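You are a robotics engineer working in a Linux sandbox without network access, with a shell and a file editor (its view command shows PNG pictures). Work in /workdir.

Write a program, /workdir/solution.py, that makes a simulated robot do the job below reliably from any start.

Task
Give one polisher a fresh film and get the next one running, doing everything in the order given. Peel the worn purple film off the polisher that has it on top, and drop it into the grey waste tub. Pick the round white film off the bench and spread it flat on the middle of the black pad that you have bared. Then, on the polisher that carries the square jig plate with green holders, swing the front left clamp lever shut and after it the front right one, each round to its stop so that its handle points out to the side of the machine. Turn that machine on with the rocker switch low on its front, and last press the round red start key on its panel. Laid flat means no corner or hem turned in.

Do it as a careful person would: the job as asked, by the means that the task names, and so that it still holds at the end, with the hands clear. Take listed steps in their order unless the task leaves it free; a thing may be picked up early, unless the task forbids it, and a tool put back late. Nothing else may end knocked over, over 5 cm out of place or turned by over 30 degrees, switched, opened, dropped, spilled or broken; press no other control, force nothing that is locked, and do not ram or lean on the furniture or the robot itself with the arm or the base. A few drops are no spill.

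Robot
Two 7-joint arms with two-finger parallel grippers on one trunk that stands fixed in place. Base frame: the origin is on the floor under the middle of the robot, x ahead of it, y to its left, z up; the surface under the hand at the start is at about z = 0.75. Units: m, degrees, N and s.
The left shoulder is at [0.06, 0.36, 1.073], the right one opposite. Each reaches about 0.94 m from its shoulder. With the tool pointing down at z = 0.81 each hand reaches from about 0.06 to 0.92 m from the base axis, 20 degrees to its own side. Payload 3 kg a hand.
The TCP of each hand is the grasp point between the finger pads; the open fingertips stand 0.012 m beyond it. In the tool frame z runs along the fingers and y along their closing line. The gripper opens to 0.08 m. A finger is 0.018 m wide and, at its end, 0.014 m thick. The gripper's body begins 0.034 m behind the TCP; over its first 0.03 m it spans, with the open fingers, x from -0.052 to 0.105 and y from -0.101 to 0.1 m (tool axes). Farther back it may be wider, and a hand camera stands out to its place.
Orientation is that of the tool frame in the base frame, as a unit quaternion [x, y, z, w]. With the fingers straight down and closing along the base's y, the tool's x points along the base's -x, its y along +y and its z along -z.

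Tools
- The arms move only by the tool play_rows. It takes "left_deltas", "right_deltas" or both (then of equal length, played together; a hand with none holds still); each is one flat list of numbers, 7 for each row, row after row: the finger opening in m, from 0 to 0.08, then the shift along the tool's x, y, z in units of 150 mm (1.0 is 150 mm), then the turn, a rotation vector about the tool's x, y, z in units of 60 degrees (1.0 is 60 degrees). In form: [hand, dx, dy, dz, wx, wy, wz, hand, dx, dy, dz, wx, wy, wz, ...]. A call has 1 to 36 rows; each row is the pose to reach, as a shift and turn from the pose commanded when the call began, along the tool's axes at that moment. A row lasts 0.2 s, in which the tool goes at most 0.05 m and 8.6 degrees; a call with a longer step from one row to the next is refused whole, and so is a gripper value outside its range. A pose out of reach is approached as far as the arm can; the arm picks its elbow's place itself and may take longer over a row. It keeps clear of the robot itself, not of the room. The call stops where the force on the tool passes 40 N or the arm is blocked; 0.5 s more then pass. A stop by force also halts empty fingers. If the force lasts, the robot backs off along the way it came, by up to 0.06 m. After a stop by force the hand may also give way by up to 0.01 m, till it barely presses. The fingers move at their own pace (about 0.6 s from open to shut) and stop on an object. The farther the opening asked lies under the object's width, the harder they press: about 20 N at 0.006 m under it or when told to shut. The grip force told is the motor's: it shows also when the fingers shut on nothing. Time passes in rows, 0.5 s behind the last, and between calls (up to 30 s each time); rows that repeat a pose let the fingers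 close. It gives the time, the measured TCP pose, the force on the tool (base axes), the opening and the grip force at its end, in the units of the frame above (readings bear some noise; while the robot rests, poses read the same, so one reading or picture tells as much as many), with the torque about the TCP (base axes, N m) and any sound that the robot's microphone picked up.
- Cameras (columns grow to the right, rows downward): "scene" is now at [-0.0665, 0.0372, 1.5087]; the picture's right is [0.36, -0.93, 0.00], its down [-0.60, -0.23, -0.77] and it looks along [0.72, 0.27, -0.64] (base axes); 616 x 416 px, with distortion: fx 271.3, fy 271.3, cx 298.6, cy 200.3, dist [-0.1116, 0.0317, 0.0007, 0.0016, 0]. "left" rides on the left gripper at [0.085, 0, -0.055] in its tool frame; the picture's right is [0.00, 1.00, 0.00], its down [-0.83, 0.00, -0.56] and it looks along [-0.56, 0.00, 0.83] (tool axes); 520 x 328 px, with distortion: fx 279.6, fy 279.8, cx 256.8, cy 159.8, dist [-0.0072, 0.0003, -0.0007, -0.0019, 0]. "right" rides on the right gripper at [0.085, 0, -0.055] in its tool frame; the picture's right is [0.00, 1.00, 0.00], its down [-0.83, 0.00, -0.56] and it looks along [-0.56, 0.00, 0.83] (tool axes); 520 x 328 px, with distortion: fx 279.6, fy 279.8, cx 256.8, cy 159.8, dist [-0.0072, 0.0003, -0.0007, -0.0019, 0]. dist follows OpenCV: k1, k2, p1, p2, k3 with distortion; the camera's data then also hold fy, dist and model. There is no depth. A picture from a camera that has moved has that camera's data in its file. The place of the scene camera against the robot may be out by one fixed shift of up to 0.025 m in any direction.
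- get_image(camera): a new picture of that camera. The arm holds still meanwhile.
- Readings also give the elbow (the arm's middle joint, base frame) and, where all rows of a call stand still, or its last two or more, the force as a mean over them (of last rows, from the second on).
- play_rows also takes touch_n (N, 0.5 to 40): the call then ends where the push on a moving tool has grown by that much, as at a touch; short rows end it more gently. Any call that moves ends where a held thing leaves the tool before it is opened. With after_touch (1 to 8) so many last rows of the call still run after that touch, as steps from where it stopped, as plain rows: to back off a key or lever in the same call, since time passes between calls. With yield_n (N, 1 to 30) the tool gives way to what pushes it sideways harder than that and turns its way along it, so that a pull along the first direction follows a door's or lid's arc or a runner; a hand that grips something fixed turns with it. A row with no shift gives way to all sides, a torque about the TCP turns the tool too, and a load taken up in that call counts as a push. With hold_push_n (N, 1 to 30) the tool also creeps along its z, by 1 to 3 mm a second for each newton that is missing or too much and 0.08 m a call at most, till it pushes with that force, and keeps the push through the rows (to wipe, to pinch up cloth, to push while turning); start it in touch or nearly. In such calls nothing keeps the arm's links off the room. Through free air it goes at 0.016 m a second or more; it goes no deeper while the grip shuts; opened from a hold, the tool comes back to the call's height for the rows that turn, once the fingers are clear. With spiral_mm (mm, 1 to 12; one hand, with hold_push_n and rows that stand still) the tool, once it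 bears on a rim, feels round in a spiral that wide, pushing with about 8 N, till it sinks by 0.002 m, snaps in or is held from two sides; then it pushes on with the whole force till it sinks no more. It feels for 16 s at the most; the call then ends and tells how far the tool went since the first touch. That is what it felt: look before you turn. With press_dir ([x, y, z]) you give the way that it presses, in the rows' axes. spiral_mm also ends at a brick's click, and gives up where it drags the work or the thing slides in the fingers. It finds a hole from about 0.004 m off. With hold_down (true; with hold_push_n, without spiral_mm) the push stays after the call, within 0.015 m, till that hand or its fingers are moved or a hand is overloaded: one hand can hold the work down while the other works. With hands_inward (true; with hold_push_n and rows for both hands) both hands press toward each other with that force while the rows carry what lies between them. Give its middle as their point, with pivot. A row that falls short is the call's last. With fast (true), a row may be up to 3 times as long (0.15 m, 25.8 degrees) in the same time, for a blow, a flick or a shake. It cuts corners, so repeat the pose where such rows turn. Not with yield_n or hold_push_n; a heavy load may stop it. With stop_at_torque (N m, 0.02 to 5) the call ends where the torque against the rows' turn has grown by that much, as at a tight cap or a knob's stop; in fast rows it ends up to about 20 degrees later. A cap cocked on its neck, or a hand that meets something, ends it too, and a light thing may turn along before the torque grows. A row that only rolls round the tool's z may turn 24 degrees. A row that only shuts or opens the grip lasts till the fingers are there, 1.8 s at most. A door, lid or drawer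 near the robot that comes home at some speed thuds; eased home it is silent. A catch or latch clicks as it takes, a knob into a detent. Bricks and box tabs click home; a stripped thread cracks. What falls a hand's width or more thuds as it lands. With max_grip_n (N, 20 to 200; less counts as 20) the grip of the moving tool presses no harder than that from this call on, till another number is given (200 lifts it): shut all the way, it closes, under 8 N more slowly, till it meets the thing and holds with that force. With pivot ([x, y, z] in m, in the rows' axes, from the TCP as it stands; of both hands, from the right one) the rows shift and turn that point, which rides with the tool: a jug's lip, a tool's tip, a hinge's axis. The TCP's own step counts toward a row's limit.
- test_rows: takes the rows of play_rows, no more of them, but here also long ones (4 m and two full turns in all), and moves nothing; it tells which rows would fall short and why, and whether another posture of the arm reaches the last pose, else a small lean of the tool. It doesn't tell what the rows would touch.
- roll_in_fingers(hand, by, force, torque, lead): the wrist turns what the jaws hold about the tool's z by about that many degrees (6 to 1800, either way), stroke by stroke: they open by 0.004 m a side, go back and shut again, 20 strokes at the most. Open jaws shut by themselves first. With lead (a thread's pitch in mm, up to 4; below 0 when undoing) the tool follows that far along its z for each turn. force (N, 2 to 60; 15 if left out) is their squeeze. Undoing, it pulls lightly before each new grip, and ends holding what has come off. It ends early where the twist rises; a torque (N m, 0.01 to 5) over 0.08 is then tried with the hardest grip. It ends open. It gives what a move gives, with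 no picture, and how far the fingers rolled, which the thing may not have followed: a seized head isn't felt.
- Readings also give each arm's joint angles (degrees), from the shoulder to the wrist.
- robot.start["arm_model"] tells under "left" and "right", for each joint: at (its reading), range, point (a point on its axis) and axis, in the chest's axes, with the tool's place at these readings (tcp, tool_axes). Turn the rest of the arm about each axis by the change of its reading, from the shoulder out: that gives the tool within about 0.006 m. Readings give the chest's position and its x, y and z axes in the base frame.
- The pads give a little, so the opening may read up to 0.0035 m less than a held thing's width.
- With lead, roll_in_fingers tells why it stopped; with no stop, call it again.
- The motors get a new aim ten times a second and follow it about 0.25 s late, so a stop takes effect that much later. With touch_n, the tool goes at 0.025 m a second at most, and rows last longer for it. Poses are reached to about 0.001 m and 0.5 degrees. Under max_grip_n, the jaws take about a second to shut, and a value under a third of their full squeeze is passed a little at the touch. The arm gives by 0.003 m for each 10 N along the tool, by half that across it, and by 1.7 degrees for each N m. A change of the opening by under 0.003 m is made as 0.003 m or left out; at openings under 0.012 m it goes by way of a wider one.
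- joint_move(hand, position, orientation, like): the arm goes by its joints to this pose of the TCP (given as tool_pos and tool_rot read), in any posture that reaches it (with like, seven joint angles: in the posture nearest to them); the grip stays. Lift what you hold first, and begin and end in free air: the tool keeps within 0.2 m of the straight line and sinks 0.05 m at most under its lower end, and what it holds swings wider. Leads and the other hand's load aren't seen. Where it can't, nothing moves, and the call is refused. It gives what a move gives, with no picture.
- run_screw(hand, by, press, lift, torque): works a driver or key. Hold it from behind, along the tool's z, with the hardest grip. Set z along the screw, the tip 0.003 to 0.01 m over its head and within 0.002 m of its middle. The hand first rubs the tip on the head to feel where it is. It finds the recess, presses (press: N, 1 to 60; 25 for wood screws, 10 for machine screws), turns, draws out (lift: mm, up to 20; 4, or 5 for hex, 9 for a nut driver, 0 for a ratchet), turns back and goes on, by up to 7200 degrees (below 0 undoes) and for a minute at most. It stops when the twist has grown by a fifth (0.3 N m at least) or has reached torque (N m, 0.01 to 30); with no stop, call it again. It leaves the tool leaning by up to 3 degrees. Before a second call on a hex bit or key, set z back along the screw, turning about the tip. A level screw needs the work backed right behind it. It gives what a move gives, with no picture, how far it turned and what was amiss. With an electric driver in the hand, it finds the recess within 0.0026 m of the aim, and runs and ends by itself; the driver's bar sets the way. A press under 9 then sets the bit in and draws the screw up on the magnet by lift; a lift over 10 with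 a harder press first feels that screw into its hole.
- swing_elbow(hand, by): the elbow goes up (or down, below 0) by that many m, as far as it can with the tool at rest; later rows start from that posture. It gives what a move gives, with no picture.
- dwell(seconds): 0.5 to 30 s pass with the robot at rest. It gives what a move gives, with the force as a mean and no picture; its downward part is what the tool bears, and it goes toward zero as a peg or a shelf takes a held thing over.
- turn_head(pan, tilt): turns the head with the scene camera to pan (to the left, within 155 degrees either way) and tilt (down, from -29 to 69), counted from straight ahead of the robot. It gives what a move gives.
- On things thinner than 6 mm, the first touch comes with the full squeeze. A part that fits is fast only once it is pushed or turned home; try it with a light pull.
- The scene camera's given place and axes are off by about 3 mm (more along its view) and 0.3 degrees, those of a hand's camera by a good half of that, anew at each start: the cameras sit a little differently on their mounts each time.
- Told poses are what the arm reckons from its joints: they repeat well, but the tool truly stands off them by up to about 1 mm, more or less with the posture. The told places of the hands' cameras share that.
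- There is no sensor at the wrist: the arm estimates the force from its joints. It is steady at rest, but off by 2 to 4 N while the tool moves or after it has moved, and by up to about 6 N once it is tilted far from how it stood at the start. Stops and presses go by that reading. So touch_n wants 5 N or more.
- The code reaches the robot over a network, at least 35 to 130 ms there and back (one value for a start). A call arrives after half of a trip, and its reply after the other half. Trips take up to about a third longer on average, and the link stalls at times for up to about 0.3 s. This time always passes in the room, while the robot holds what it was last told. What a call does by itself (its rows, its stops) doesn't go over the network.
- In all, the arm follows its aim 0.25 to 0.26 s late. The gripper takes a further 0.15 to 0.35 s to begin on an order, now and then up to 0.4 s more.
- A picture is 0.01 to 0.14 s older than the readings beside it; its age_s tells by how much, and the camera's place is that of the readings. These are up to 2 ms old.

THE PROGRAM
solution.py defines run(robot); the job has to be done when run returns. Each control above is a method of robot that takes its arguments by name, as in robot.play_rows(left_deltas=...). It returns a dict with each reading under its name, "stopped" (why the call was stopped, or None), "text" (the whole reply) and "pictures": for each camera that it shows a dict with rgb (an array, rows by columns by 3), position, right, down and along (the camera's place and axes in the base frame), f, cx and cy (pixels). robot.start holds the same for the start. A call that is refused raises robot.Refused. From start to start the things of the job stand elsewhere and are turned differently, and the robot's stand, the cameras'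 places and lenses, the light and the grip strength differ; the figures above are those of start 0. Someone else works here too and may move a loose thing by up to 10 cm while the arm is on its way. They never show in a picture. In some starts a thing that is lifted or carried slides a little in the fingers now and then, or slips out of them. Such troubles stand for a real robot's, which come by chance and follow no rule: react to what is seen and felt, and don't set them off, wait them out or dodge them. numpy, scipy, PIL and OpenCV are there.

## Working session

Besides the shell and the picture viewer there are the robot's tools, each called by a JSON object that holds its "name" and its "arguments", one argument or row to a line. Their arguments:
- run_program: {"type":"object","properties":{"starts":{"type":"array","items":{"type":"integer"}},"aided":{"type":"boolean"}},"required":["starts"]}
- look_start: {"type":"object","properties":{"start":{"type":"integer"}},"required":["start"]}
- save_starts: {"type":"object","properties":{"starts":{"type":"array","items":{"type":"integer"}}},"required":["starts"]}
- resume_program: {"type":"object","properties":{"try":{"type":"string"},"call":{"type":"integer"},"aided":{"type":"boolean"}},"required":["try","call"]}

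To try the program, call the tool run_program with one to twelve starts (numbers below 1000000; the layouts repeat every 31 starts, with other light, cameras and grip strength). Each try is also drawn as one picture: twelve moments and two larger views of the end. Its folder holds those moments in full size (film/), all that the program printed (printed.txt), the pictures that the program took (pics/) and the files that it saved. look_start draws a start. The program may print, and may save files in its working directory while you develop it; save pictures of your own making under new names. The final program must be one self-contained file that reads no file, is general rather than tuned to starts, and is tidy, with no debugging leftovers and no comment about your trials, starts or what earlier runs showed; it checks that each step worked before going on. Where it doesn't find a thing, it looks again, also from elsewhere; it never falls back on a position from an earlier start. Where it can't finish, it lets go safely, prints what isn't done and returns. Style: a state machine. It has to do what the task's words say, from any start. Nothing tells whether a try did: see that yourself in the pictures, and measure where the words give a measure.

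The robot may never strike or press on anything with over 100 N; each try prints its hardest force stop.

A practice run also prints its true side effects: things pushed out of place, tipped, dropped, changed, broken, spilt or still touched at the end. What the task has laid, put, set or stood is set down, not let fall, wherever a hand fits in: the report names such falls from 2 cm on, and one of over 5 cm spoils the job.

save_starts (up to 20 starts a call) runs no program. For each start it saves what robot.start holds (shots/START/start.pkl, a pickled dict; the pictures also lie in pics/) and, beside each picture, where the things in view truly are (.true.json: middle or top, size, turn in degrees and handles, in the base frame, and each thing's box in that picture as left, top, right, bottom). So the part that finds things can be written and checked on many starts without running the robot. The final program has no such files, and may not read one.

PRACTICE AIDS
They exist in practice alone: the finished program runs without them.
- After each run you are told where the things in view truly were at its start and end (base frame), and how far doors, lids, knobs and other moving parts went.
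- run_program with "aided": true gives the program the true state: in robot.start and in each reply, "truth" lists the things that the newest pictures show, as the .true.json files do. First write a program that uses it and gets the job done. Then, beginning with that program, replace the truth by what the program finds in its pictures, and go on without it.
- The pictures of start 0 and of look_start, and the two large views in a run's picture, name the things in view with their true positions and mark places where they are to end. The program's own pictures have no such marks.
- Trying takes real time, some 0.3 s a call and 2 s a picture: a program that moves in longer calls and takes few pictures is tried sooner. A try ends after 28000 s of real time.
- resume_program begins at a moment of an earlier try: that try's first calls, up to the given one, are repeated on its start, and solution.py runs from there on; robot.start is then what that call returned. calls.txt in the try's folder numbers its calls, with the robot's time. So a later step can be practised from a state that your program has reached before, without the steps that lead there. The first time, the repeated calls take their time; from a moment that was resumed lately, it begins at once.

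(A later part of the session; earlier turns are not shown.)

```bash
cd /workdir; ls; wc -l src/*; cat dev/build.sh; cat src/a_head.py src/c_arm.py
```

```text
__pycache__
dev
pics
runs
shots
solution.py
src
src_v1
src_v2
start0
   58 src/a_head.py
  123 src/b_vision.py
  130 src/c_arm.py
  458 src/d_job.py
    2 src/e_run.py
  771 total
#!/bin/bash
# build.sh [extra files]: the program, with development files behind it if given
cd /workdir; cat src/a_head.py src/b_vision.py src/c_arm.py src/d_job.py src/e_run.py "$@" > solution.py; python3 -m py_compile solution.py && python3 -c "exec(open('/workdir/solution.py').read().replace(\"open('log.txt', 'w')\",\"open('/dev/null','w')\"))" && echo built
"""Change the film on one polisher, then clamp, switch on and start the one with the jig.

The job is a state machine (class Job). Every place is measured in the pictures of the
run itself; the constants below are the sizes of the things and of the hand, in metres.
A thing's place is (x, y, z, yaw in degrees). A polisher's frame lies on the floor under
its middle, with x pointing away from its panel.
"""
import collections
import enum
import itertools

import cv2
import numpy as np
from scipy import ndimage
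from scipy.spatial.transform import Rotation

BENCH_Z = 0.75
FILM_RADIUS = 0.0635
TUB_HALF = np.array([0.08, 0.065])
TUB_RIM_Z = 0.85

PAD_Z = 1.019
JIG_Z = 1.038
FRONT_X = -0.175
PANEL_MIDDLE = np.array([-0.1388, -0.001, 0.8936])
PANEL_HALF = np.array([0.078, 0.0445])
PANEL_UP = np.array([0.426, 0.0, 0.905])

UP = np.array([0.0, 0.0, 1.0])


def vec(*values):
    return np.array(values, float)


def turn(axis, degrees):
    return Rotation.from_euler(axis, degrees, degrees=True).as_matrix()


def to_base(place, point):
    """A point given in the frame of a thing, in the base frame."""
    return place[:3] + np.asarray(point, float) @ turn("z", place[3]).T


def to_local(place, point):
    """A point given in the base frame, in the frame of a thing."""
    return (np.asarray(point, float) - place[:3]) @ turn("z", place[3])


def grid(*axes):
    return np.array(list(itertools.product(*axes)), float)


def span(half, step):
    count = int(round(half / step))
    return np.arange(-count, count + 1) * step


# ---------------------------------------------------------------- moving

DOWN = np.diag([-1.0, 1.0, -1.0])
OPEN = 0.08
TIP_LENGTH = 0.0132
GIVE = 0.0005
LEFT_SHOULDER = vec(0.06, 0.36, 0)
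HAND_BODY = np.vstack([
    grid([-0.033, 0.033], span(0.102, 0.017), [-0.034, -0.07, -0.11]),
    grid([-0.052], [-0.03, 0.03], [-0.05, -0.11]),
    grid([0.06, 0.105], [-0.03, 0.03], [-0.045, -0.1]),
])

Box = collections.namedtuple("Box", "place low high")


class Trouble(Exception):
    """A step went wrong; the text says how."""


def clearance(boxes, position, rotation):
    """The least distance between the body of a hand at this pose and any of the boxes."""
    points = position + HAND_BODY @ rotation.T
    least = np.inf
    for box in boxes:
        local = to_local(box.place, points)
        beyond = np.maximum(box.low - local, local - box.high)
        distances = np.linalg.norm(np.maximum(beyond, 0), axis=1) + np.minimum(beyond.max(axis=1), 0)
        least = min(least, distances.min())
    return least


def shoulder_distance(point):
    return np.linalg.norm((point - LEFT_SHOULDER)[:2])


def reaching_down(point, yaw, upright_beyond):
    """The left tool pointing down, with the wrist leaning outward where the shoulder is near."""
    distance = shoulder_distance(point)
    lean = np.radians(np.clip((upright_beyond - distance) * 220, 0, 25))
    axis = np.cross(UP, point - LEFT_SHOULDER) / distance
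    return Rotation.from_rotvec(lean * axis).as_matrix() @ turn("z", yaw) @ DOWN


class Arm:
    """One arm with its gripper and its camera."""

    def __init__(self, robot, side):
        self.robot, self.side, self.grip, self.clicked = robot, side, OPEN, False
        self.note(robot.start)

    def note(self, reply):
        self.position = np.array(reply[self.side + "_tool_pos"], float)
        self.rotation = Rotation.from_quat(reply[self.side + "_tool_rot"]).as_matrix()
        self.push = reply[self.side + "_ft_force"][2]
        self.elbow_z = reply[self.side + "_elbow"][2]
        self.clicked |= "click" in reply["text"]
        return reply

    def look(self):
        return View(self.robot.get_image(camera=self.side)["pictures"][self.side])

    def play(self, poses, **options):
        deltas = []
        for position, rotation in poses:
            shift = self.rotation.T @ (position - self.position) / 0.15
            twist = Rotation.from_matrix(self.rotation.T @ rotation).as_rotvec(degrees=True) / 60
            deltas += [float(value) for value in (self.grip, *shift, *twist)]
        return self.note(self.robot.play_rows(**{self.side + "_deltas": deltas}, **options))

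    def follow(self, poses, step=0.04, **options):
        """Go through these poses in straight lines, until something stops the arm."""
        rows = [(self.position, self.rotation)]
        for position, rotation in poses:
            start, facing = rows[-1]
            twist = Rotation.from_matrix(facing.T @ rotation).as_rotvec()
            count = int(max(np.linalg.norm(position - start) / step, np.degrees(np.linalg.norm(twist)) / 7)) + 1
            for share in np.arange(1, count + 1) / count:
                rows.append((start + share * (position - start), facing @ Rotation.from_rotvec(share * twist).as_matrix()))
        rows.append(rows[-1])
        for first in range(1, len(rows), 36):
            reply = self.play(rows[first:first + 36], **options)
            if reply["stopped"]:
                break
        return reply

    def move(self, position, rotation=None, step=0.04, slack=0.004, **options):
        """Go straight to a pose and make sure of having got there; after a stop, go on by feel."""
        rotation = self.rotation if rotation is None else rotation
        for _ in range(4):
            stopped = self.follow([(position, rotation)], step, **options)["stopped"]
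            if stopped and "left the tool" not in stopped:
                if "touch_n" in options:
                    raise Trouble(f"the {self.side} hand met something on its way")
                options["touch_n"] = 15
            tilt = np.degrees(Rotation.from_matrix(self.rotation.T @ rotation).magnitude())
            if np.linalg.norm(self.position - position) < slack and tilt < 600 * slack:
                return
        raise Trouble(f"the {self.side} hand cannot reach {np.round(position, 3)}")

    def shift(self, offset, grip=None, rows=1):
        """Shift the commanded pose, so that a push that is on the tool stays on it."""
        self.grip = self.grip if grip is None else grip
        self.play([(self.position + share * offset, self.rotation) for share in np.arange(1, rows + 1) / rows])

        self.shift(np.zeros(3), opening)

    def swing_elbow_to(self, height):
        self.note(self.robot.swing_elbow(hand=self.side, by=height - self.elbow_z))

    def take_posture(self, joints):
        """Hold this pose with the arm in the posture nearest to these joint angles."""
        orientation = Rotation.from_matrix(self.rotation).as_quat().tolist()
        self.note(self.robot.joint_move(hand=self.side, position=self.position.tolist(), orientation=orientation, like=joints))

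    def bear_on(self, point, force):
        """Set the fingertips on the level surface at point in one stroke, and go on until they press about this hard."""
        touching = point + TIP_LENGTH * UP
        self.move(touching + 0.01 * UP, step=0.01, touch_n=15)
        free = self.push
        rows = [(touching + height * UP, self.rotation) for height in [0.007, 0.004, 0.001] + [-force * GIVE] * 3]
        for _ in range(10):
            reply = self.play(rows)
            if reply["stopped"] or reply[self.side + "_mean force"][2] - free > 0.8 * force:
                return
            rows = [(self.position - 0.001 * UP, self.rotation)] * 3
        raise Trouble("the fingertips found nothing to bear on")
```

```bash
cd /workdir; cat src/d_job.py src/e_run.py
```

```text
# ---------------------------------------------------------------- the job

# The free lane in front of the polishers, and heights that clear their clamps and the tub.
LANE_X = -0.228
HIGH_Z = 1.135
LOW_Z = 0.93
RIGHT_REST = vec(0.42, -0.55, 1.25)

# The elbow stays up on all ways; it comes down for a touch on the bench, which that makes softer.
ELBOW_UP = [0, -30, 0, 130, 0, 85, 0]
ELBOW_HIGH_Z = 1.4
ELBOW_LOW_Z = 1.12

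# Parts of a polisher in its own frame; a lever's angles are those of its handle.
Lever = collections.namedtuple("Lever", "pivot open shut")
LEFT_LEVER = Lever(vec(-0.094, 0.094, 1.056), 225.0, 110.0)
RIGHT_LEVER = Lever(vec(-0.094, -0.094, 1.056), 163.5, 278.5)
PAD_MIDDLE = vec(0.007, 0.003, PAD_Z)
ROCKER = vec(FRONT_X, -0.086, 0.786)
START_KEY = vec(-0.151, -0.056, 0.87)
PANEL_IN = vec(0.905, 0, -0.426)
DISPLAYS = np.array([START_KEY + vec(0, 0.055 + across, 0) + up * PANEL_UP
                     for across, up in grid(span(0.054, 0.001), np.arange(0.029, 0.049, 0.001))])

# In the tool's frame: the edge of the finger that presses, and where a pinched film shows.
PRESSING_EDGE = vec(-0.009, 0.045, 0.012)
AHEAD_OF_FINGERS = grid(np.linspace(0.016, 0.024, 5), span(0.006, 0.002), [0.005])


class State(enum.Enum):
    SURVEY = "find the two polishers"
    FIND_WORN = "find the purple film"
    PEEL = "peel the purple film off"
    FIND_TUB = "find the tub"
    DUMP = "drop the purple film into the tub"
    FIND_FRESH = "find the white film"
    PICK = "pick the white film up"
    LAY = "lay the white film on the pad"
    CENTRE = "spread the white film on the middle of the pad"
    LEFT_LEVER = "shut the front left lever"
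    RIGHT_LEVER = "shut the front right lever"
    SWITCH_ON = "turn the jig polisher on"
    START = "press its start key"
    DONE = "nothing"


class Job:
    """Each state has a method of its name that does the step, checks it and returns the next state.

    The left hand works the films, the rocker and the key; the right hand works the levers.
    A step that runs into trouble is tried again, from a new look where it needs one.
    """

    MOST_VISITS = 8
    AFTER_TROUBLE = {State.PEEL: State.FIND_WORN, State.DUMP: State.FIND_TUB, State.PICK: State.FIND_FRESH}

    def __init__(self, robot):
        self.robot = robot
        self.left, self.right = Arm(robot, "left"), Arm(robot, "right")
        self.visits = collections.Counter()
        self.first = self.second = self.tub = self.seat = self.film = None
        self.holding = False

    def run(self, state=State.SURVEY):
        while state is not State.DONE and self.visits[state] < self.MOST_VISITS:
            self.visits[state] += 1
            try:
                state = getattr(self, state.name.lower())()
            except (Trouble, self.robot.Refused) as trouble:
                print(f"Could not {state.value}: {trouble}.")
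                state = self.AFTER_TROUBLE.get(state, state)
        self.let_go()
        steps = list(State)
        undone = "; ".join(step.value for step in steps[steps.index(state):-1])
        print(f"Not done: {undone}." if undone else "The job is done.")

    def let_go(self):
        """Leave a film that is still in the hand on the pad, and take both hands clear."""
        try:
            self.empty_hand()
            if self.first is not None:
                self.park_right()
                self.park_left()
        except (Trouble, self.robot.Refused) as trouble:
            print(f"Could not take the hands clear: {trouble}.")

    # -- ways

    def upright(self, machine):
        return turn("z", machine[3]) @ DOWN

    def go(self, arm, machine, target, rotation, step=0.04):
        """Take a hand to a pose above the polisher or before it, by the free lane in front of it."""
        here, there = to_local(machine, arm.position), to_local(machine, target)
        over_here, over_there = here[0] > -0.2 and here[2] > 1.0, there[0] > -0.2 and there[2] > 1.0
        stops = []
        if here[2] < TUB_RIM_Z:
            arm.swing_elbow_to(ELBOW_HIGH_Z)
        if here[2] < (HIGH_Z if over_here else LOW_Z) - 0.02:
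            stops.append(vec(here[0], here[1], HIGH_Z) if over_here else vec(LANE_X, here[1], LOW_Z))
        if over_here != over_there:
            stops.append(vec(LANE_X, (here if over_here else there)[1], HIGH_Z))
        for stop in stops:
            point = to_base(machine, stop)
            arm.move(point, reaching_down(point, machine[3], 0.33), step, slack=0.015)
        arm.move(target, rotation, step)

    def park_left(self):
        self.go(self.left, self.first, to_base(self.first, vec(LANE_X, -0.05, 1.25)), DOWN)

    def park_right(self):
        self.go(self.right, self.second, RIGHT_REST, DOWN)

    def obstacles(self):
        """The tub, all that stands behind the polishers' front line, and the polishers' tops."""
        return [Box(self.tub, np.append(-TUB_HALF, -0.1), np.append(TUB_HALF, 0)),
                Box(self.first, vec(FRONT_X, -2, 0), vec(1, 2, 0.92)),
                Box(self.first, vec(FRONT_X + 0.02, -2, 0), vec(1, 2, 1.075))]

    def room_over(self, point):
        """The room that the upright hand has around it with its fingertips at this point."""
        return clearance(self.obstacles(), point + TIP_LENGTH * UP, self.upright(self.first))

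    # -- views

    def view_pad(self):
        self.go(self.left, self.first, to_base(self.first, PAD_MIDDLE + vec(-0.03, 0, 0.125)), self.upright(self.first))
        return self.left.look()

    def view_bench(self, across, height=1.12):
        above = to_base(self.first, vec(LANE_X, across, height))
        self.go(self.left, self.first, above, turn("z", self.first[3]) @ turn("y", 20) @ DOWN)
        return self.left.look()

    def view_panel(self):
        """Face the panel of the jig polisher with the left hand, and measure its place anew."""
        before = to_base(self.second, vec(-0.215, -0.02, 0.98))
        self.go(self.left, self.second, before, turn("z", self.second[3] + 5) @ turn("y", -35) @ DOWN)
        view = self.left.look()
        place, match = view.fit(view.brightness, PANEL, self.second + grid(span(0.015, 0.005), span(0.015, 0.005), [0], [0]), 0.005)
        if match < 0.6:
            raise Trouble("the panel of the polisher is not in sight")
        self.second = place
        return view

    def measure_polisher(self, arm, place, height, lean):
        """The place of a polisher, from the outline of its panel."""
        for back, across in ((0, 0), (0.03, -0.05), (0.03, 0.05)):
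            above = to_base(place, vec(LANE_X - 0.01 - back, across, height))
            self.go(arm, place, above, turn("z", place[3]) @ turn("y", lean) @ DOWN)
            view = arm.look()
            near = place + grid(span(0.06, 0.005), span(0.06, 0.005), [0], span(25, 5))
            found, match = view.fit(view.brightness, PANEL, near, 0.005)
            if match > 0.75:
                return found
        raise Trouble("the panel of the polisher is not in sight")

    def view_tub(self):
        """Look until nearly the whole rim of the tub shows; the view is from its side, past a held film."""
        across = -0.15 if self.tub is None else to_local(self.first, self.tub[:3])[1] + 0.13
        for aside in (0.13, -0.13, 0.2, 0):
            view = self.view_bench(across)
            near = grid(-0.3 + span(0.072, 0.006), across + span(0.33, 0.006), [TUB_RIM_Z], np.arange(0, 180, 7.5))
            near[:, :3] = to_base(self.first, near[:, :3])
            place, match = view.fit(view.rims, TUB, near, 0.006)
            if match > 0.66:
                self.tub = place
                return view
            across = np.clip(to_local(self.first, place[:3])[1] + aside, -0.5, 0.1)
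        raise Trouble("the tub is not in sight")

    def shows_tub_moved(self, view):
        place, _ = view.fit(view.rims, TUB, self.tub + grid(span(0.1, 0.006), span(0.1, 0.006), [0], [0]), 0.006)
        return np.linalg.norm((place - self.tub)[:2]) > 0.02

    def see_film(self, view, middle, half, least=0.55):
        """The middle of a film that lies flat within this much of a point, or None."""
        near = np.append(middle, 0) + grid(span(half[0], 0.008), span(half[1], 0.008), [0], [0])
        place, match = view.fit(view.paleness, FILM, near, 0.008)
        return place[:3] if match > least else None

    def shows_worn_held(self, view):
        return view.sample(view.purple, self.left.position + AHEAD_OF_FINGERS @ self.left.rotation.T).mean() > 0.3

    def shows_worn_in_tub(self, view):
        points = grid(span(0.16, 0.004), span(0.16, 0.004), [0])
        purple = np.nan_to_num(view.sample(view.purple, to_base(self.tub, points))) > 0.5
        inside = (np.abs(points[:, :2]) < TUB_HALF + 0.003).all(axis=1)
        return purple[inside].sum() > 100 and purple[~inside].sum() < 20

    def displays_are_lit(self):
        view = self.view_panel()
        return np.nan_to_num(view.sample(view.red, to_base(self.second, DISPLAYS))).mean() > 0.1

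    # -- handling a film

    def come_down(self, point):
        """Bring the left hand upright to just above a point of the bench."""
        above = vec(point[0], point[1], LOW_Z - 0.03)
        self.go(self.left, self.first, above, reaching_down(above, self.first[3], 0.33))
        self.left.move(point + 0.05 * UP, self.upright(self.first), step=0.02)

    def touch_film(self, spot, force):
        if spot[2] < TUB_RIM_Z:
            self.left.move(spot + 0.033 * UP, step=0.02)
            self.left.swing_elbow_to(ELBOW_LOW_Z)
        self.left.bear_on(spot, force)

    def slide(self, spot, offset):
        """Drag the film that lies under the fingertips."""
        self.touch_film(spot, 2.5)
        self.left.shift(offset, rows=int(np.linalg.norm(offset) / 0.004) + 2)
        self.left.shift(0.025 * UP, rows=4)

    def make_room(self):
        """Slide the film along the bench to the nearest place where the hand fits over it."""
        slides = sorted(grid(span(0.1, 0.01), span(0.12, 0.01), [0]), key=np.linalg.norm)
        slide = next((slide for slide in slides if self.room_over(self.film + slide) > 0.018), None)
        if slide is None:
            raise Trouble("there is no room for the hand near the film")

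        def merit(spot):
            return min(self.room_over(spot), self.room_over(spot + slide), 0.02) - 0.1 * np.linalg.norm(spot - self.film)

        offsets = grid(span(0.04, 0.01), span(0.04, 0.01), [0])
        spot = max(self.film + offsets[np.linalg.norm(offsets, axis=1) < 0.045], key=merit)
        self.left.grip = 0.01
        self.come_down(spot)
        self.slide(spot, slide)

    def stand_over_film(self):
        """Bring the open left hand just above the film; False where that had to be slid clear first."""
        if self.film[2] > TUB_RIM_Z:
            self.left.move(self.film + 0.05 * UP)
        elif self.room_over(self.film) > 0.01:
            self.come_down(self.film)
        else:
            self.make_room()
            return False
        return True

    def drop_pose(self):
        """Low over the middle of the tub, with the fold of the film along its length."""
        length = (self.tub[3] - self.first[3] + 90) % 180 - 90
        options = [(height, yaw) for height in (0.86, 0.88, 0.9, 0.94) for yaw in sorted(span(90, 5), key=abs)
                   if abs((yaw - length + 90) % 180 - 90) <= 35]
        for height, yaw in options:
            position = vec(self.tub[0], self.tub[1], height)
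            rotation = reaching_down(position, self.first[3] + yaw, 0.37)
            if clearance(self.obstacles(), position, rotation) > 0.012:
                return position, rotation
        raise Trouble("there is no room for the hand over the tub")

    def open_hand(self):
        self.left.set_grip(0.057)
        self.left.set_grip(OPEN)
        self.holding = False

    def empty_hand(self):
        """Lower a film that may be in the hand until its flaps touch the pad, and let it spring open there."""
        if self.holding:
            self.go(self.left, self.first, vec(*self.seat[:2], HIGH_Z), self.upright(self.first), 0.025)
            self.left.move(self.seat + 0.038 * UP, step=0.012)
            self.open_hand()
        self.left.grip = OPEN

    # -- working a lever, the rocker and the key

    def lever_pose(self, lever, angle, gap=0.0, lift=0.0):
        """The shut fingers beside the handle of a lever at this angle, this gap short of touching it."""
        yaw = np.clip(angle - 180, -25, 60)
        along = turn("z", angle) @ vec(1, 0, 0)
        onward = np.sign(lever.shut - lever.open) * np.cross(UP, along)
        thickness = 0.009 + np.abs(onward @ turn("z", yaw)) @ vec(0.009, 0.015, 0)
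        point = lever.pivot + 0.042 * along - (thickness + gap) * onward + lift * UP
        return to_base(self.second, point), turn("z", self.second[3] + yaw) @ DOWN

    def shut(self, lever):
        """Push a lever round until the fingers feel its stop, and check that this is where it should be."""
        way = np.sign(lever.shut - lever.open)

        def pose(past, gap=0.0):
            return self.lever_pose(lever, lever.shut + past * way, gap)

        self.right.grip = 0.0
        self.go(self.right, self.second, *self.lever_pose(lever, lever.open, 0.009, 0.07))
        self.right.move(*self.lever_pose(lever, lever.open, 0.009), step=0.015, touch_n=12)
        reply = self.right.follow([pose(past) for past in np.linspace(-abs(lever.shut - lever.open), -15, 13)])
        if not reply["stopped"]:
            reply = self.right.follow([pose(past) for past in span(15, 5)], touch_n=10)
        past = min(np.arange(-115, 30), key=lambda past: np.linalg.norm(pose(past)[0] - self.right.position))
        self.right.move(*pose(past, 0.007), step=0.01)
        self.right.move(self.right.position + 0.07 * UP, step=0.02)
        if not reply["stopped"] or abs(past) > 9:
            raise Trouble("the lever did not come to its stop")

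    def finger_pose(self, point, yaw):
        """The leaning left hand with the edge of one finger at this point of the jig polisher."""
        rotation = turn("z", self.second[3] + yaw) @ turn("y", -35) @ DOWN
        return to_base(self.second, point) - rotation @ PRESSING_EDGE, rotation

    def press(self, point, way, force):
        """Press with one finger until it feels this force, and draw back."""
        ready, before = point - 0.02 * way, vec(-0.21, -0.07, 0.89)
        yaw = max((10, 15, 20, 25), key=lambda yaw: min(clearance(self.obstacles()[:1], *self.finger_pose(ready, yaw)), 0.025))
        self.left.move(*self.finger_pose(before, yaw))
        self.left.move(*self.finger_pose(ready, yaw), step=0.02)
        self.left.follow([self.finger_pose(point + 0.012 * way, yaw)], 0.004, touch_n=force)
        self.left.move(*self.finger_pose(ready, yaw), step=0.02)
        self.left.move(*self.finger_pose(before + 0.03 * UP, yaw))

    # -- states

    def survey(self):
        worn = jig = None
        for pan in (None, 10, 35, -15):
            if pan is None and self.visits[State.SURVEY] == 1:
                picture = self.robot.start["pictures"]["scene"]
            else:
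                self.robot.turn_head(pan=pan or 20, tilt=38)
                picture = self.robot.get_image(camera="scene")["pictures"]["scene"]
            view = View(picture)
            films = [middle for middle, area, _ in view.patches(view.purple, PAD_Z) if 0.006 < area < 0.03]
            jigs = [middle for middle, area, width in view.patches(view.green, JIG_Z, 9) if area > 0.003 and width < 0.16]
            worn, jig = films[0] if films else worn, jigs[0] if jigs else jig
            self.right.move(RIGHT_REST, DOWN)
            if worn is not None and jig is not None:
                self.second = vec(jig[0], jig[1], 0, 0)
                self.first = self.measure_polisher(self.left, vec(worn[0] - 0.02, worn[1] - 0.01, 0, 0), 1.13, 10)
                return State.FIND_WORN
            self.left.move(RIGHT_REST * vec(1, -1.3, 1), DOWN)
        raise Trouble("the purple film or the green holders are not in sight")

    def find_worn(self):
        self.empty_hand()
        view = self.view_pad()
        if self.seat is None:
            middle = to_base(self.first, PAD_MIDDLE)
            film = self.see_film(view, middle, (0.008, 0.008))
            self.seat = film if film is not None and np.linalg.norm(film - middle) < 0.012 else middle
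        for film, area, _ in view.patches(view.purple, PAD_Z):
            if area > 0.003 and np.linalg.norm(film - self.seat) < 0.06:
                self.film = self.seat + np.clip(film - self.seat, -0.025, 0.025)
                return State.PEEL
        if self.shows_worn_in_tub(self.view_tub()):
            return State.FIND_FRESH
        for across in (0.0, -0.25):
            view = self.view_bench(across)
            for film, area, _ in view.patches(view.purple, BENCH_Z):
                if area > 0.003 and to_local(self.first, film)[0] < FRONT_X:
                    self.film = film
                    return State.PEEL
        raise Trouble("the purple film is not in sight")

    def peel(self):
        """Gather the film into a fold between the fingertips, pinch that and lift it off."""
        if not self.stand_over_film():
            return State.FIND_WORN
        self.touch_film(self.film, 9)
        self.holding = True
        self.left.set_grip(0.04)
        self.left.set_grip(0.0)
        self.left.shift(0.035 * UP, rows=5)
        return State.FIND_TUB

    def find_tub(self):
        return State.DUMP if self.shows_worn_held(self.view_tub()) else State.FIND_WORN

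    def dump(self):
        position, rotation = self.drop_pose()
        self.left.move(position + 0.15 * UP, rotation, slack=0.015)
        view = self.left.look()
        if not self.shows_worn_held(view):
            return State.FIND_WORN
        if self.visits[State.DUMP] < 3 and self.shows_tub_moved(view):
            return State.FIND_TUB
        self.left.move(position, rotation, step=0.025)
        self.open_hand()
        self.left.move(position + 0.15 * UP, rotation, slack=0.015)
        return State.FIND_FRESH if self.shows_worn_in_tub(self.view_tub()) else State.FIND_WORN

    def find_fresh(self):
        self.empty_hand()
        for across in (-0.08, 0.08, -0.25):
            view = self.view_bench(across, 1.08)
            self.film = self.see_film(view, to_base(self.first, vec(-0.29, across, BENCH_Z)), (0.11, 0.3))
            if self.film is not None:
                return State.PICK
        if self.see_film(self.view_pad(), self.seat, (0.056, 0.056)) is not None:
            return State.CENTRE
        raise Trouble("the white film is not in sight")

    def pick(self):
        """Gather the film into an arch wide enough not to crease it, which holds by its own spring."""
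        if not self.stand_over_film():
            return State.FIND_FRESH
        film = self.see_film(self.left.look(), self.film, (0.024, 0.024), 0.35)
        if film is None or self.room_over(film) < 0.005:
            return State.FIND_FRESH
        self.touch_film(film, 1.8 + 0.3 * self.visits[State.PICK])
        self.holding = True
        self.left.set_grip(0.068)
        self.left.set_grip(0.054)
        self.left.shift(0.006 * UP, 0.038)
        self.left.shift(0.022 * UP, rows=3)
        if self.see_film(self.left.look(), film, (0.024, 0.024)) is None:
            return State.LAY
        self.open_hand()
        return State.FIND_FRESH

    def lay(self):
        self.empty_hand()
        return State.CENTRE

    def centre(self):
        film = self.see_film(self.view_pad(), self.seat, (0.056, 0.056))
        if film is None:
            return State.FIND_FRESH
        if np.linalg.norm(film - self.seat) > 0.002 + 0.001 * self.visits[State.CENTRE]:
            spot = (film + self.seat) / 2
            self.left.grip = 0.06
            self.left.move(spot + 0.05 * UP)
            self.slide(spot, self.seat - film)
            return State.CENTRE
        self.park_left()
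        self.left.take_posture(ELBOW_UP)
        return State.LEFT_LEVER

    def left_lever(self):
        self.second = self.measure_polisher(self.right, self.second, 1.08, 0)
        self.shut(LEFT_LEVER)
        return State.RIGHT_LEVER

    def right_lever(self):
        self.shut(RIGHT_LEVER)
        return State.SWITCH_ON

    def switch_on(self):
        self.park_right()
        self.go(self.left, self.second, to_base(self.second, vec(-0.22, -0.02, HIGH_Z)), turn("y", -10) @ DOWN)
        self.left.grip = OPEN
        if not self.displays_are_lit():
            self.press(ROCKER, vec(1, 0, 0), 7 + self.visits[State.SWITCH_ON])
            if not self.displays_are_lit():
                raise Trouble("the displays stay dark")
        self.left.clicked = False
        return State.START

    def start(self):
        """The key clicks as it takes, and is not pressed again after that."""
        if not self.left.clicked:
            self.press(START_KEY, PANEL_IN, 5 + self.visits[State.START])
        if not self.left.clicked:
            self.view_panel()
            raise Trouble("the key did not click")
        return State.DONE


def run(robot):
    Job(robot).run()
```

```bash
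cd /workdir; cat src/b_vision.py
```

```text
# ---------------------------------------------------------------- seeing

Outline = collections.namedtuple("Outline", "points normals tangents polarity contrast turns")


def disc_outline(radius, polarity, contrast):
    angles = np.linspace(0, 2 * np.pi, 48, endpoint=False)
    normals = np.stack([np.cos(angles), np.sin(angles), 0 * angles], axis=1)
    return Outline(radius * normals, normals, np.cross(UP, normals), polarity, contrast, False)


def rectangle_outline(middle, axes, half, polarity, contrast):
    points, normals, tangents = [], [], []
    for (across, along), side, share in itertools.product([(0, 1), (1, 0)], (-1, 1), np.linspace(-0.8, 0.8, 10)):
        points.append(middle + side * half[across] * axes[across] + share * half[along] * axes[along])
        normals.append(side * axes[across])
        tangents.append(axes[along])
    return Outline(np.array(points), np.array(normals), np.array(tangents), polarity, contrast, True)


FILM = disc_outline(FILM_RADIUS, 1, 0.15)
TUB = rectangle_outline(np.zeros(3), np.eye(3), TUB_HALF - 0.006, -1, 0.15)
PANEL = rectangle_outline(PANEL_MIDDLE, [vec(0, 1, 0), PANEL_UP], PANEL_HALF, 1, 0.4)


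class View:
    """One picture with its camera."""

    def __init__(self, picture):
        self.eye = np.array(picture["position"], float)
        self.axes = np.array([picture["right"], picture["down"], picture["along"]], float)
        self.focal = vec(picture["f"], picture.get("fy", picture["f"]))
        self.centre = vec(picture["cx"], picture["cy"])
        self.distortion = np.array(picture.get("dist", np.zeros(5)), float)
        rgb = cv2.GaussianBlur(np.asarray(picture["rgb"], np.float32), (0, 0), 0.8)
        red, green, blue = np.moveaxis(np.log(rgb + 15), 2, 0)
        self.brightness = green
        self.paleness = 2 * blue - red
        self.purple = ((blue - green > 0.24) & (red - green > -0.09) & (blue - red > 0.1)).astype(np.float32)
        self.green = ((green - red > 0.35) & (green - blue > 0.1)).astype(np.float32)
        self.red = ((red - green > 0.5) & (red - blue > 0.5)).astype(np.float32)
        # The tub's thin light rim, widened so that a coarse search cannot step over it.
        self.rims = cv2.dilate(green, np.ones((5, 5), np.uint8))

    def pixels(self, points):
        local = (np.asarray(points, float) - self.eye) @ self.axes.T
        depth = np.where(local[..., 2] > 0.01, local[..., 2], np.nan)
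        x, y = local[..., 0] / depth, local[..., 1] / depth
        k1, k2, p1, p2, k3 = self.distortion
        r2 = x * x + y * y
        radial = 1 + r2 * (k1 + r2 * (k2 + r2 * k3))
        u = x * radial + 2 * p1 * x * y + p2 * (r2 + 2 * x * x)
        v = y * radial + p1 * (r2 + 2 * y * y) + 2 * p2 * x * y
        return np.stack([u, v], axis=-1) * self.focal + self.centre

    def on_level(self, pixels, z):
        """Where the rays through these pixels meet the level z."""
        matrix = np.array([[self.focal[0], 0, self.centre[0]], [0, self.focal[1], self.centre[1]], [0, 0, 1]])
        flat = cv2.undistortPoints(np.asarray(pixels, float).reshape(-1, 1, 2), matrix, self.distortion)
        rays = np.insert(flat.reshape(-1, 2), 2, 1, axis=1) @ self.axes
        return self.eye + rays * (z - self.eye[2]) / np.minimum(rays[:, 2:], -1e-3)

    def sample(self, layer, points):
        """The values of a layer where these points show; NaN outside the picture."""
        pixels = np.nan_to_num(self.pixels(points), nan=-9.0)
        return ndimage.map_coordinates(layer, [pixels[..., 1], pixels[..., 0]], order=1, cval=np.nan)

    def patches(self, mask, z, join=1):
        """(middle, area, width) of each patch of a mask, taken to lie at the level z."""
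        count, labels = cv2.connectedComponents(cv2.dilate(mask.astype(np.uint8), np.ones((join, join), np.uint8)))
        found = []
        for label in np.flatnonzero(np.bincount(labels[mask > 0], minlength=count) >= 25):
            rows, columns = np.nonzero((labels == label) & (mask > 0))
            points = self.on_level(np.stack([columns, rows], axis=1), z)
            depth = (points - self.eye) @ self.axes[2]
            areas = depth ** 3 / (self.focal.prod() * (self.eye[2] - z))
            found.append((areas @ points / areas.sum(), areas.sum(), np.ptp(points[:, :2], axis=0).max()))
        return sorted(found, key=lambda patch: -patch[1])

    def match(self, layer, outline, places, reach):
        """For each place, the share of an outline along which the layer steps the right way."""
        cos, sin = np.cos(np.radians(places[:, 3:])), np.sin(np.radians(places[:, 3:]))
        sides = []
        for side in (-reach, reach):
            x, y, z = (outline.points + side * outline.normals).T
            points = np.stack([cos * x - sin * y, sin * x + cos * y, 0 * cos + z], axis=-1) + places[:, None, :3]
            sides.append(self.sample(layer, points))
        steps = np.nan_to_num(outline.polarity * (sides[0] - sides[1]))
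        return np.tanh(steps / outline.contrast).mean(axis=1)

    def refine(self, layer, outline, place, reach):
        """One least-squares step that moves an outline onto the edges found within reach of it."""
        offsets = span(reach + 0.001, 0.0005)
        across = outline.points[:, None] + offsets[:, None] * outline.normals[:, None]
        profiles = self.sample(layer, to_base(place, across))
        slopes = np.nan_to_num(outline.polarity * (profiles[:, :-4] - profiles[:, 4:]))
        gaps = offsets[2:-2][np.argmax(slopes, axis=1)]
        trust = np.clip(slopes.max(axis=1) / outline.contrast, 0, 1)
        rotation = turn("z", place[3])
        points, normals = outline.points @ rotation.T, outline.normals @ rotation.T
        sideways = np.cross(outline.tangents @ rotation.T, place[:3] + points - self.eye)
        sideways /= (sideways * normals).sum(axis=1, keepdims=True)
        turning = (sideways * np.cross(UP, points)).sum(axis=1) * outline.turns
        design = np.column_stack([sideways[:, :2], turning * 10, np.ones(len(gaps))])
        change, damping = np.zeros(4), np.diag([0.05, 0.05, 0.05, 1.0])
        for _ in range(6):
            weights = trust / (1 + ((gaps - design @ change) / (reach / 3)) ** 2)
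            change = np.linalg.solve(design.T * weights @ design + damping, design.T * weights @ gaps)
        return place + vec(change[0], change[1], 0, np.degrees(change[2] * 10))

    def fit(self, layer, outline, places, spacing):
        """The place, near one of those given, where an outline fits best, and how well it does."""
        coarse = self.match(layer, outline, places, spacing)
        results = []
        for _ in range(4):
            place = places[np.argmax(coarse)]
            coarse[np.linalg.norm(places[:, :2] - place[:2], axis=1) < 1.5 * spacing] = -1
            for reach in (1.5 * spacing, spacing, 0.004, 0.003):
                place = self.refine(layer, outline, place, reach)
            results.append((place, self.match(layer, outline, place[None], 0.004)[0]))
        return max(results, key=lambda result: result[1])
```

```bash
cd /workdir; cat dev/x11.py; echo ------; cat dev/xlib.py; echo ------; cat dev/log.py; echo -----; cat dev/brief.sh
```

```text
def run(robot):
    spy, job, a = setup(robot)
    home = job.film.copy(); job.come_down(home); a.look(); rng = np.random.default_rng(int(abs(spy.start['left_tool_pos'][1]) * 1e4) + int(home[0] * 1e6))
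    a.move(home + 0.033 * UP); a.swing_elbow_to(1.12); names = ['B0', 'Bp', 'Bs', 'Bn', 'Bps']; k0 = rng.integers(5)
    for n in range(45):
        name = names[(k0 + n) % 5]; t = TF(a); before = t['top_z'] - 0.75
        if before > 0.009: break
        if np.linalg.norm((np.array(t['centre']) - home)[:2]) > 0.02:
            c = np.array(t['centre']); c[2] = 0.75; a.grip = 0.06; a.move(c + 0.025 * UP); touch(a, c, 0.001); a.shift(home - c, rows=8); a.shift(0.01 * UP, rows=2); t = TF(a)
        off = vec(0.001, 0, 0) + rng.normal(size=3) * vec(0.0012, 0.001, 0); c = np.array(t['centre']) + off; c[2] = 0.75
        yaw = film_yaw(t) + {'Bp': 12, 'Bps': 12, 'Bn': -12}.get(name, 0)
        if abs(yaw) > 22: continue
        R = turn('z', yaw) @ DOWN; a.grip = OPEN; a.move(c + 0.024 * UP, R, step=0.02); touch(a, c, 0.001); F = a.push - a.free; notes = []
        for lo, hi in ((80, 68), (68, 56)):
            if name.endswith('s'):
                a.note(spy.play_rows(left_deltas=[v for g in range(lo - 4, hi - 1, -4) for v in (g / 1000, 0, 0, 0, 0, 0, 0)])); a.grip = hi / 1000
            else: a.set_grip(hi / 1000)
            notes.append(SF(a))
        t = TF(a); twist = max(p[2] for p in t['own_corners']) - 0.75; arch = t['top_z'] - 0.75
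        a.set_grip(0.068); a.shift(0.01 * UP, OPEN, rows=2); a.look()
        L('X', name, 'HELD' if twist < 0.005 and arch > 0.017 else 'LOST', 'dent %.0f>%.0f' % (before * 1e3, (TF(a)['top_z'] - 0.75) * 1e3), 'F%.0f' % F, 'off', (off[:2] * 1e3).round().astype(int), '|', ' | '.join(notes), '| E', SF(a))
------

def setup(robot):
    spy = Spy(robot); spy.verbose = False; job = Job(spy); job.survey(); job.view_tub(); job.find_fresh(); a = job.left
    return spy, job, a
def TF(a):
    return min((t for t in TR['now'] if t['name'] == 'polishing film'), key=lambda t: np.linalg.norm(np.array(t['centre']) - a.position))
def SF(a, z=0.75):
    t = TF(a); return 't%.0f c%s o%.2f' % ((t['top_z'] - z) * 1e3, ','.join(str(round((c[2] - z) * 1e3)) for c in t['own_corners']), t['lies_open'])
def film_yaw(t):
    c = np.array(t['own_corners']); v = c[2] + c[3] - c[0] - c[1]; return (np.degrees(np.arctan2(v[1], v[0])) + 90) % 180 - 90
def trials(robot, strategies, count=20, limit=0.007):
    spy, job, a = setup(robot)
    home = job.film.copy(); job.come_down(home); a.look(); rng = np.random.default_rng(int(abs(spy.start['left_tool_pos'][1]) * 1e4) + int(home[0] * 1e6))
    a.move(home + 0.033 * UP); a.swing_elbow_to(1.12); names = list(strategies); k0 = rng.integers(len(names))
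    for n in range(count):
        name = names[(k0 + n) % len(names)]; t = TF(a); before = t['top_z'] - 0.75
        if before > limit or np.linalg.norm((np.array(t['centre']) - home)[:2]) > 0.03: break
        off = vec(0.001, 0, 0) + rng.normal(size=3) * vec(0.0012, 0.001, 0); c = np.array(t['centre']) + off; c[2] = 0.75
        yaw = float(np.clip(film_yaw(t), -15, 15)); R = turn('z', yaw) @ DOWN; a.grip = OPEN
        a.move(c + 0.033 * UP, R, step=0.02); notes = []
        strategies[name](job, a, c, lambda: notes.append('%.0fN y%.0f %s' % (a.push - a.free, (TF(a)['centre'][1] - c[1]) * 1e3, SF(a))))
        a.move(home + 0.1 * UP, R, slack=0.015); a.move(home + 0.1 * UP + vec(0, 0.03, 0), R, slack=0.015); spy.dwell(seconds=3)
        a.move(home + 0.038 * UP, turn('z', yaw - np.clip(film_yaw(TF(a)), -15, 15)) @ DOWN if TF(a)['centre'][2] > 0.78 else R, step=0.02, slack=0.015)
        held = TF(a)['centre'][2] > 0.765; hs = SF(a)
        job.open_hand(); a.look()
        L('X', name, 'HELD' if held else 'LOST', 'dent %.0f>%.0f' % (before * 1e3, (TF(a)['top_z'] - 0.75) * 1e3), 'off', (off[:2] * 1e3).round().astype(int), '|', ' | '.join(notes), '| H', hs, '| E', SF(a))
def touch(a, c, depth):
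    touching = c + TIP_LENGTH * UP; R = a.rotation
    a.move(touching + 0.01 * UP, step=0.01, touch_n=15); a.free = a.push
    a.play([(touching + h * UP, R) for h in [0.007, 0.004, 0.001] + [-depth] * 3])
def plan(depth, *steps):
    def f(job, a, c, note):
        touch(a, c, depth); note()
        for lift, g in steps: a.shift(lift * 0.001 * UP, g * 0.001); note()
        a.shift(0.022 * UP, rows=3); note()
    return f
------

# ---- development wrapper
import builtins
_log = open('log.txt', 'w')
def L(*a): builtins.print(*a, file=_log, flush=True)
def print(*a): builtins.print(*a); L('PRINT', *a)
np.set_printoptions(precision=4, suppress=True, linewidth=220)
TR = {}
class Spy:
    def __init__(s, robot): s.r = robot; s.n = 0; s.Refused = robot.Refused; s.start = robot.start; s.take(robot.start); s.verbose = True
    def take(s, rep):
        if 'clock' in rep: s.last = rep
        if rep.get('truth'): TR['now'] = rep['truth']
        for t in rep.get('truth') or []: TR.setdefault('first', {}).setdefault((t['name'], round(t.get('centre', t.get('top'))[2], 1), round(t.get('centre', t.get('top'))[1] / 0.5 - 0.4)), t)
    def __getattr__(s, name):
        def call(**kw):
            rep = getattr(s.r, name)(**kw); s.n += 1; s.take(rep)
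            if name == 'play_rows' and s.verbose:
                h = 'left' if 'left_deltas' in kw else 'right'
                heard = rep['text'][rep['text'].find('heard'):][:30].split('\n')[0] if 'heard' in rep['text'] else ''
                L('  %3d %s n%-2d' % (s.n, h[0], len(kw[h + '_deltas']) // 7), rep[h + '_tool_pos'], 'F', rep[h + '_ft_force'], 'g', rep[h + '_finger_gap'], 'q', [int(x) for x in rep[h + '_joint angles']],
                  'SHORT' if any('out of reach' in k for k in rep) else '', ('STOP ' + rep['stopped'][:70]) if rep['stopped'] else '', heard, films(rep, h))
            elif name in ('swing_elbow', 'joint_move'): L('  %3d' % s.n, name, kw.get('by', ''), 'q', [int(x) for x in rep[kw['hand'] + '_joint angles']], rep[kw['hand'] + '_elbow'], rep['stopped'] or '')
            elif name == 'get_image': L('  %3d image' % s.n, kw['camera'])
            return rep
        return call
def films(rep, h):
    c = [t for t in rep.get('truth') or [] if t['name'] == 'polishing film']
    if not c or h != 'left': return ''
    t = min(c, key=lambda t: np.linalg.norm(np.array(t['centre']) - rep['left_tool_pos']))
    return 'film %s top %.3f c %s o %.2f' % (t['centre'], t['top_z'], [round((x[2] - t['centre'][2]) * 1e3) for x in t['own_corners']], t['lies_open'])
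_fit = View.fit
def fit(self, layer, outline, places, spacing):
    p, m = _fit(self, layer, outline, places, spacing)
    kind = 'FILM' if outline is FILM else 'TUB' if outline is TUB else 'PANEL'
    name = {'FILM': 'polishing film', 'TUB': 'waste water tub', 'PANEL': 'start key'}[kind]
    c = [t for t in TR.get('now', []) if t['name'] == name]; err = ''
    if c:
        q = to_base(p, vec(-0.151, -0.0545, 0.87)) if kind == 'PANEL' else p[:3]
        t = min(c, key=lambda t: np.linalg.norm(np.array(t['centre']) - q))
        if np.linalg.norm(q - t['centre']) < 0.3: err = 'err %s' % ((q - t['centre'])[:2] * 1e3).round(1) + (' yaw %.1f' % ((p[3] - t['yaw'] + 90) % 180 - 90) if kind == 'TUB' else '')
    L('  FIT', kind, p, 'match %.2f' % m, err)
    return p, m
View.fit = fit
def _wrap(name):
    f = getattr(Job, name)
    def g(self):
        L('STATE', name, 't=%.0f' % self.robot.last['clock']); r = f(self)
        return r
    setattr(Job, name, g)
for _s in State:
    if hasattr(Job, _s.name.lower()): _wrap(_s.name.lower())
def run(robot):
    Job(Spy(robot)).run()
-----
#!/bin/bash
# brief.sh RUN: states, troubles and the last film readings of each try of a run
for d in $(ls -d /workdir/runs/$1_start* | sort -V); do
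  echo "== $(basename $d): $(grep '^STATE' $d/log.txt | awk '{printf "%s ", $2}' | sed 's/survey find_worn /s /; s/left_lever right_lever switch_on start/LRSK/') $(grep '^STATE' $d/log.txt | tail -1 | awk '{print $3}')"
  grep '^PRINT\|passed its\|blocked' $d/log.txt | grep -v 'The job is done' | cut -c1-170
  sed -n '/STATE centre/,/STATE left_lever/p' $d/log.txt | grep -o 'film \[.*' | sed -n '1p;$p' | tr '\n' ' '; echo
done
```

```bash
cd /workdir; for d in runs/032_start*; do echo $d $(grep '^X' $d/log.txt | grep -o ' F-\?[0-9]*' | tr -d '\n'); done; grep -h '^X Bs' runs/032_start*/log.txt | head -30
```

```text
runs/032_start63 F5 F2 F4 F2 F2 F4 F5 F1 F5 F2 F4 F3 F2 F3 F2 F2 F1 F2 F3 F4 F4 F6 F4 F3 F5 F6 F3 F4 F5 F4 F3 F3 F2 F4 F4 F4 F2 F0 F2 F3 F5 F2 F7 F4 F3
runs/032_start66 F5 F5 F2 F4 F6 F4 F5 F5 F4 F7 F5 F4 F4 F6 F6 F3 F5 F4 F4 F2 F4 F6 F3 F6 F4 F4 F5 F7 F4 F6 F4 F4 F3 F4 F5 F6 F4 F5 F4 F5 F3 F5
runs/032_start70 F3 F3 F4 F2 F4 F4 F3 F3 F5 F2 F2 F7
runs/032_start71 F4 F2 F4 F4 F2
runs/032_start90 F1
X Bs HELD dent 2>5 F2 off [2 2] | t20 c0,0,0,0 o0.96 | t26 c0,1,0,0 o0.84 | E t5 c1,0,1,4 o1.00
X Bs HELD dent 3>3 F5 off [2 0] | t19 c0,0,0,0 o0.96 | t25 c0,1,0,0 o0.85 | E t3 c2,0,3,0 o1.00
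X Bs HELD dent 3>2 F3 off [ 1 -1] | t19 c0,0,0,0 o0.96 | t28 c0,0,0,1 o0.84 | E t2 c1,0,2,0 o1.00
X Bs HELD dent 2>2 F3 off [1 0] | t21 c0,0,0,0 o0.99 | t26 c0,0,0,0 o0.86 | E t2 c1,0,2,0 o1.00
X Bs HELD dent 2>2 F3 off [0 1] | t20 c0,0,0,0 o0.95 | t26 c0,1,0,0 o0.83 | E t2 c2,1,2,0 o1.00
X Bs HELD dent 4>3 F5 off [ 3 -1] | t18 c0,0,0,1 o0.97 | t26 c0,0,0,1 o0.83 | E t3 c2,0,0,3 o1.00
X Bs HELD dent 4>3 F4 off [ 0 -1] | t21 c0,0,0,0 o0.96 | t28 c0,0,0,0 o0.87 | E t3 c1,0,0,0 o1.00
X Bs HELD dent 4>3 F2 off [2 0] | t20 c0,0,0,0 o0.95 | t27 c0,1,0,0 o0.85 | E t3 c1,0,2,2 o1.00
X Bs HELD dent 5>5 F4 off [1 1] | t20 c0,0,0,0 o0.98 | t25 c0,1,0,0 o0.86 | E t5 c1,3,5,3 o1.00
X Bs LOST dent 3>3 F5 off [0 0] | t25 c10,3,12,0 o0.95 | t30 c13,3,16,0 o0.84 | E t3 c1,0,1,1 o1.00
X Bs HELD dent 3>4 F5 off [3 0] | t21 c0,0,0,0 o0.94 | t29 c0,0,1,0 o0.82 | E t4 c0,0,1,2 o1.00
X Bs HELD dent 4>4 F4 off [2 1] | t20 c0,0,0,0 o0.95 | t29 c0,0,0,0 o0.81 | E t4 c0,0,2,2 o1.00
X Bs HELD dent 3>3 F5 off [2 1] | t21 c0,0,0,0 o0.96 | t30 c0,0,2,0 o0.82 | E t3 c0,1,1,1 o1.00
X Bs HELD dent 3>3 F6 off [0 0] | t21 c0,0,0,0 o0.95 | t30 c0,0,3,0 o0.81 | E t3 c0,1,0,1 o1.00
X Bs LOST dent 3>3 F5 off [1 0] | t2 c0,0,2,0 o1.00 | t12 c0,0,2,0 o1.00 | E t3 c0,1,3,1 o1.00
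X Bs LOST dent 5>3 F4 off [ 2 -1] | t3 c0,0,3,0 o1.00 | t3 c0,1,1,0 o1.00 | E t3 c0,1,0,0 o1.00
X Bs HELD dent 4>3 F5 off [1 2] | t21 c0,0,0,0 o0.94 | t27 c0,0,0,0 o0.82 | E t3 c0,0,0,0 o1.00
X Bs HELD dent 4>4 F4 off [ 1 -2] | t15 c0,0,0,0 o1.00 | t19 c0,0,0,0 o0.97 | E t4 c0,0,1,0 o1.00
X Bs HELD dent 6>6 F2 off [-1 -1] | t19 c0,0,0,0 o0.97 | t26 c0,0,0,1 o0.85 | E t6 c1,6,4,0 o1.00
X Bs LOST dent 7>8 F5 off [ 1 -1] | t12 c11,7,0,0 o1.00 | t29 c26,7,0,0 o0.91 | E t8 c8,6,3,0 o1.00
X Bs HELD dent 0>0 F4 off [ 1 -1] | t19 c0,0,0,0 o0.97 | t25 c0,0,0,1 o0.87 | E t0 c0,0,0,0 o1.00
```

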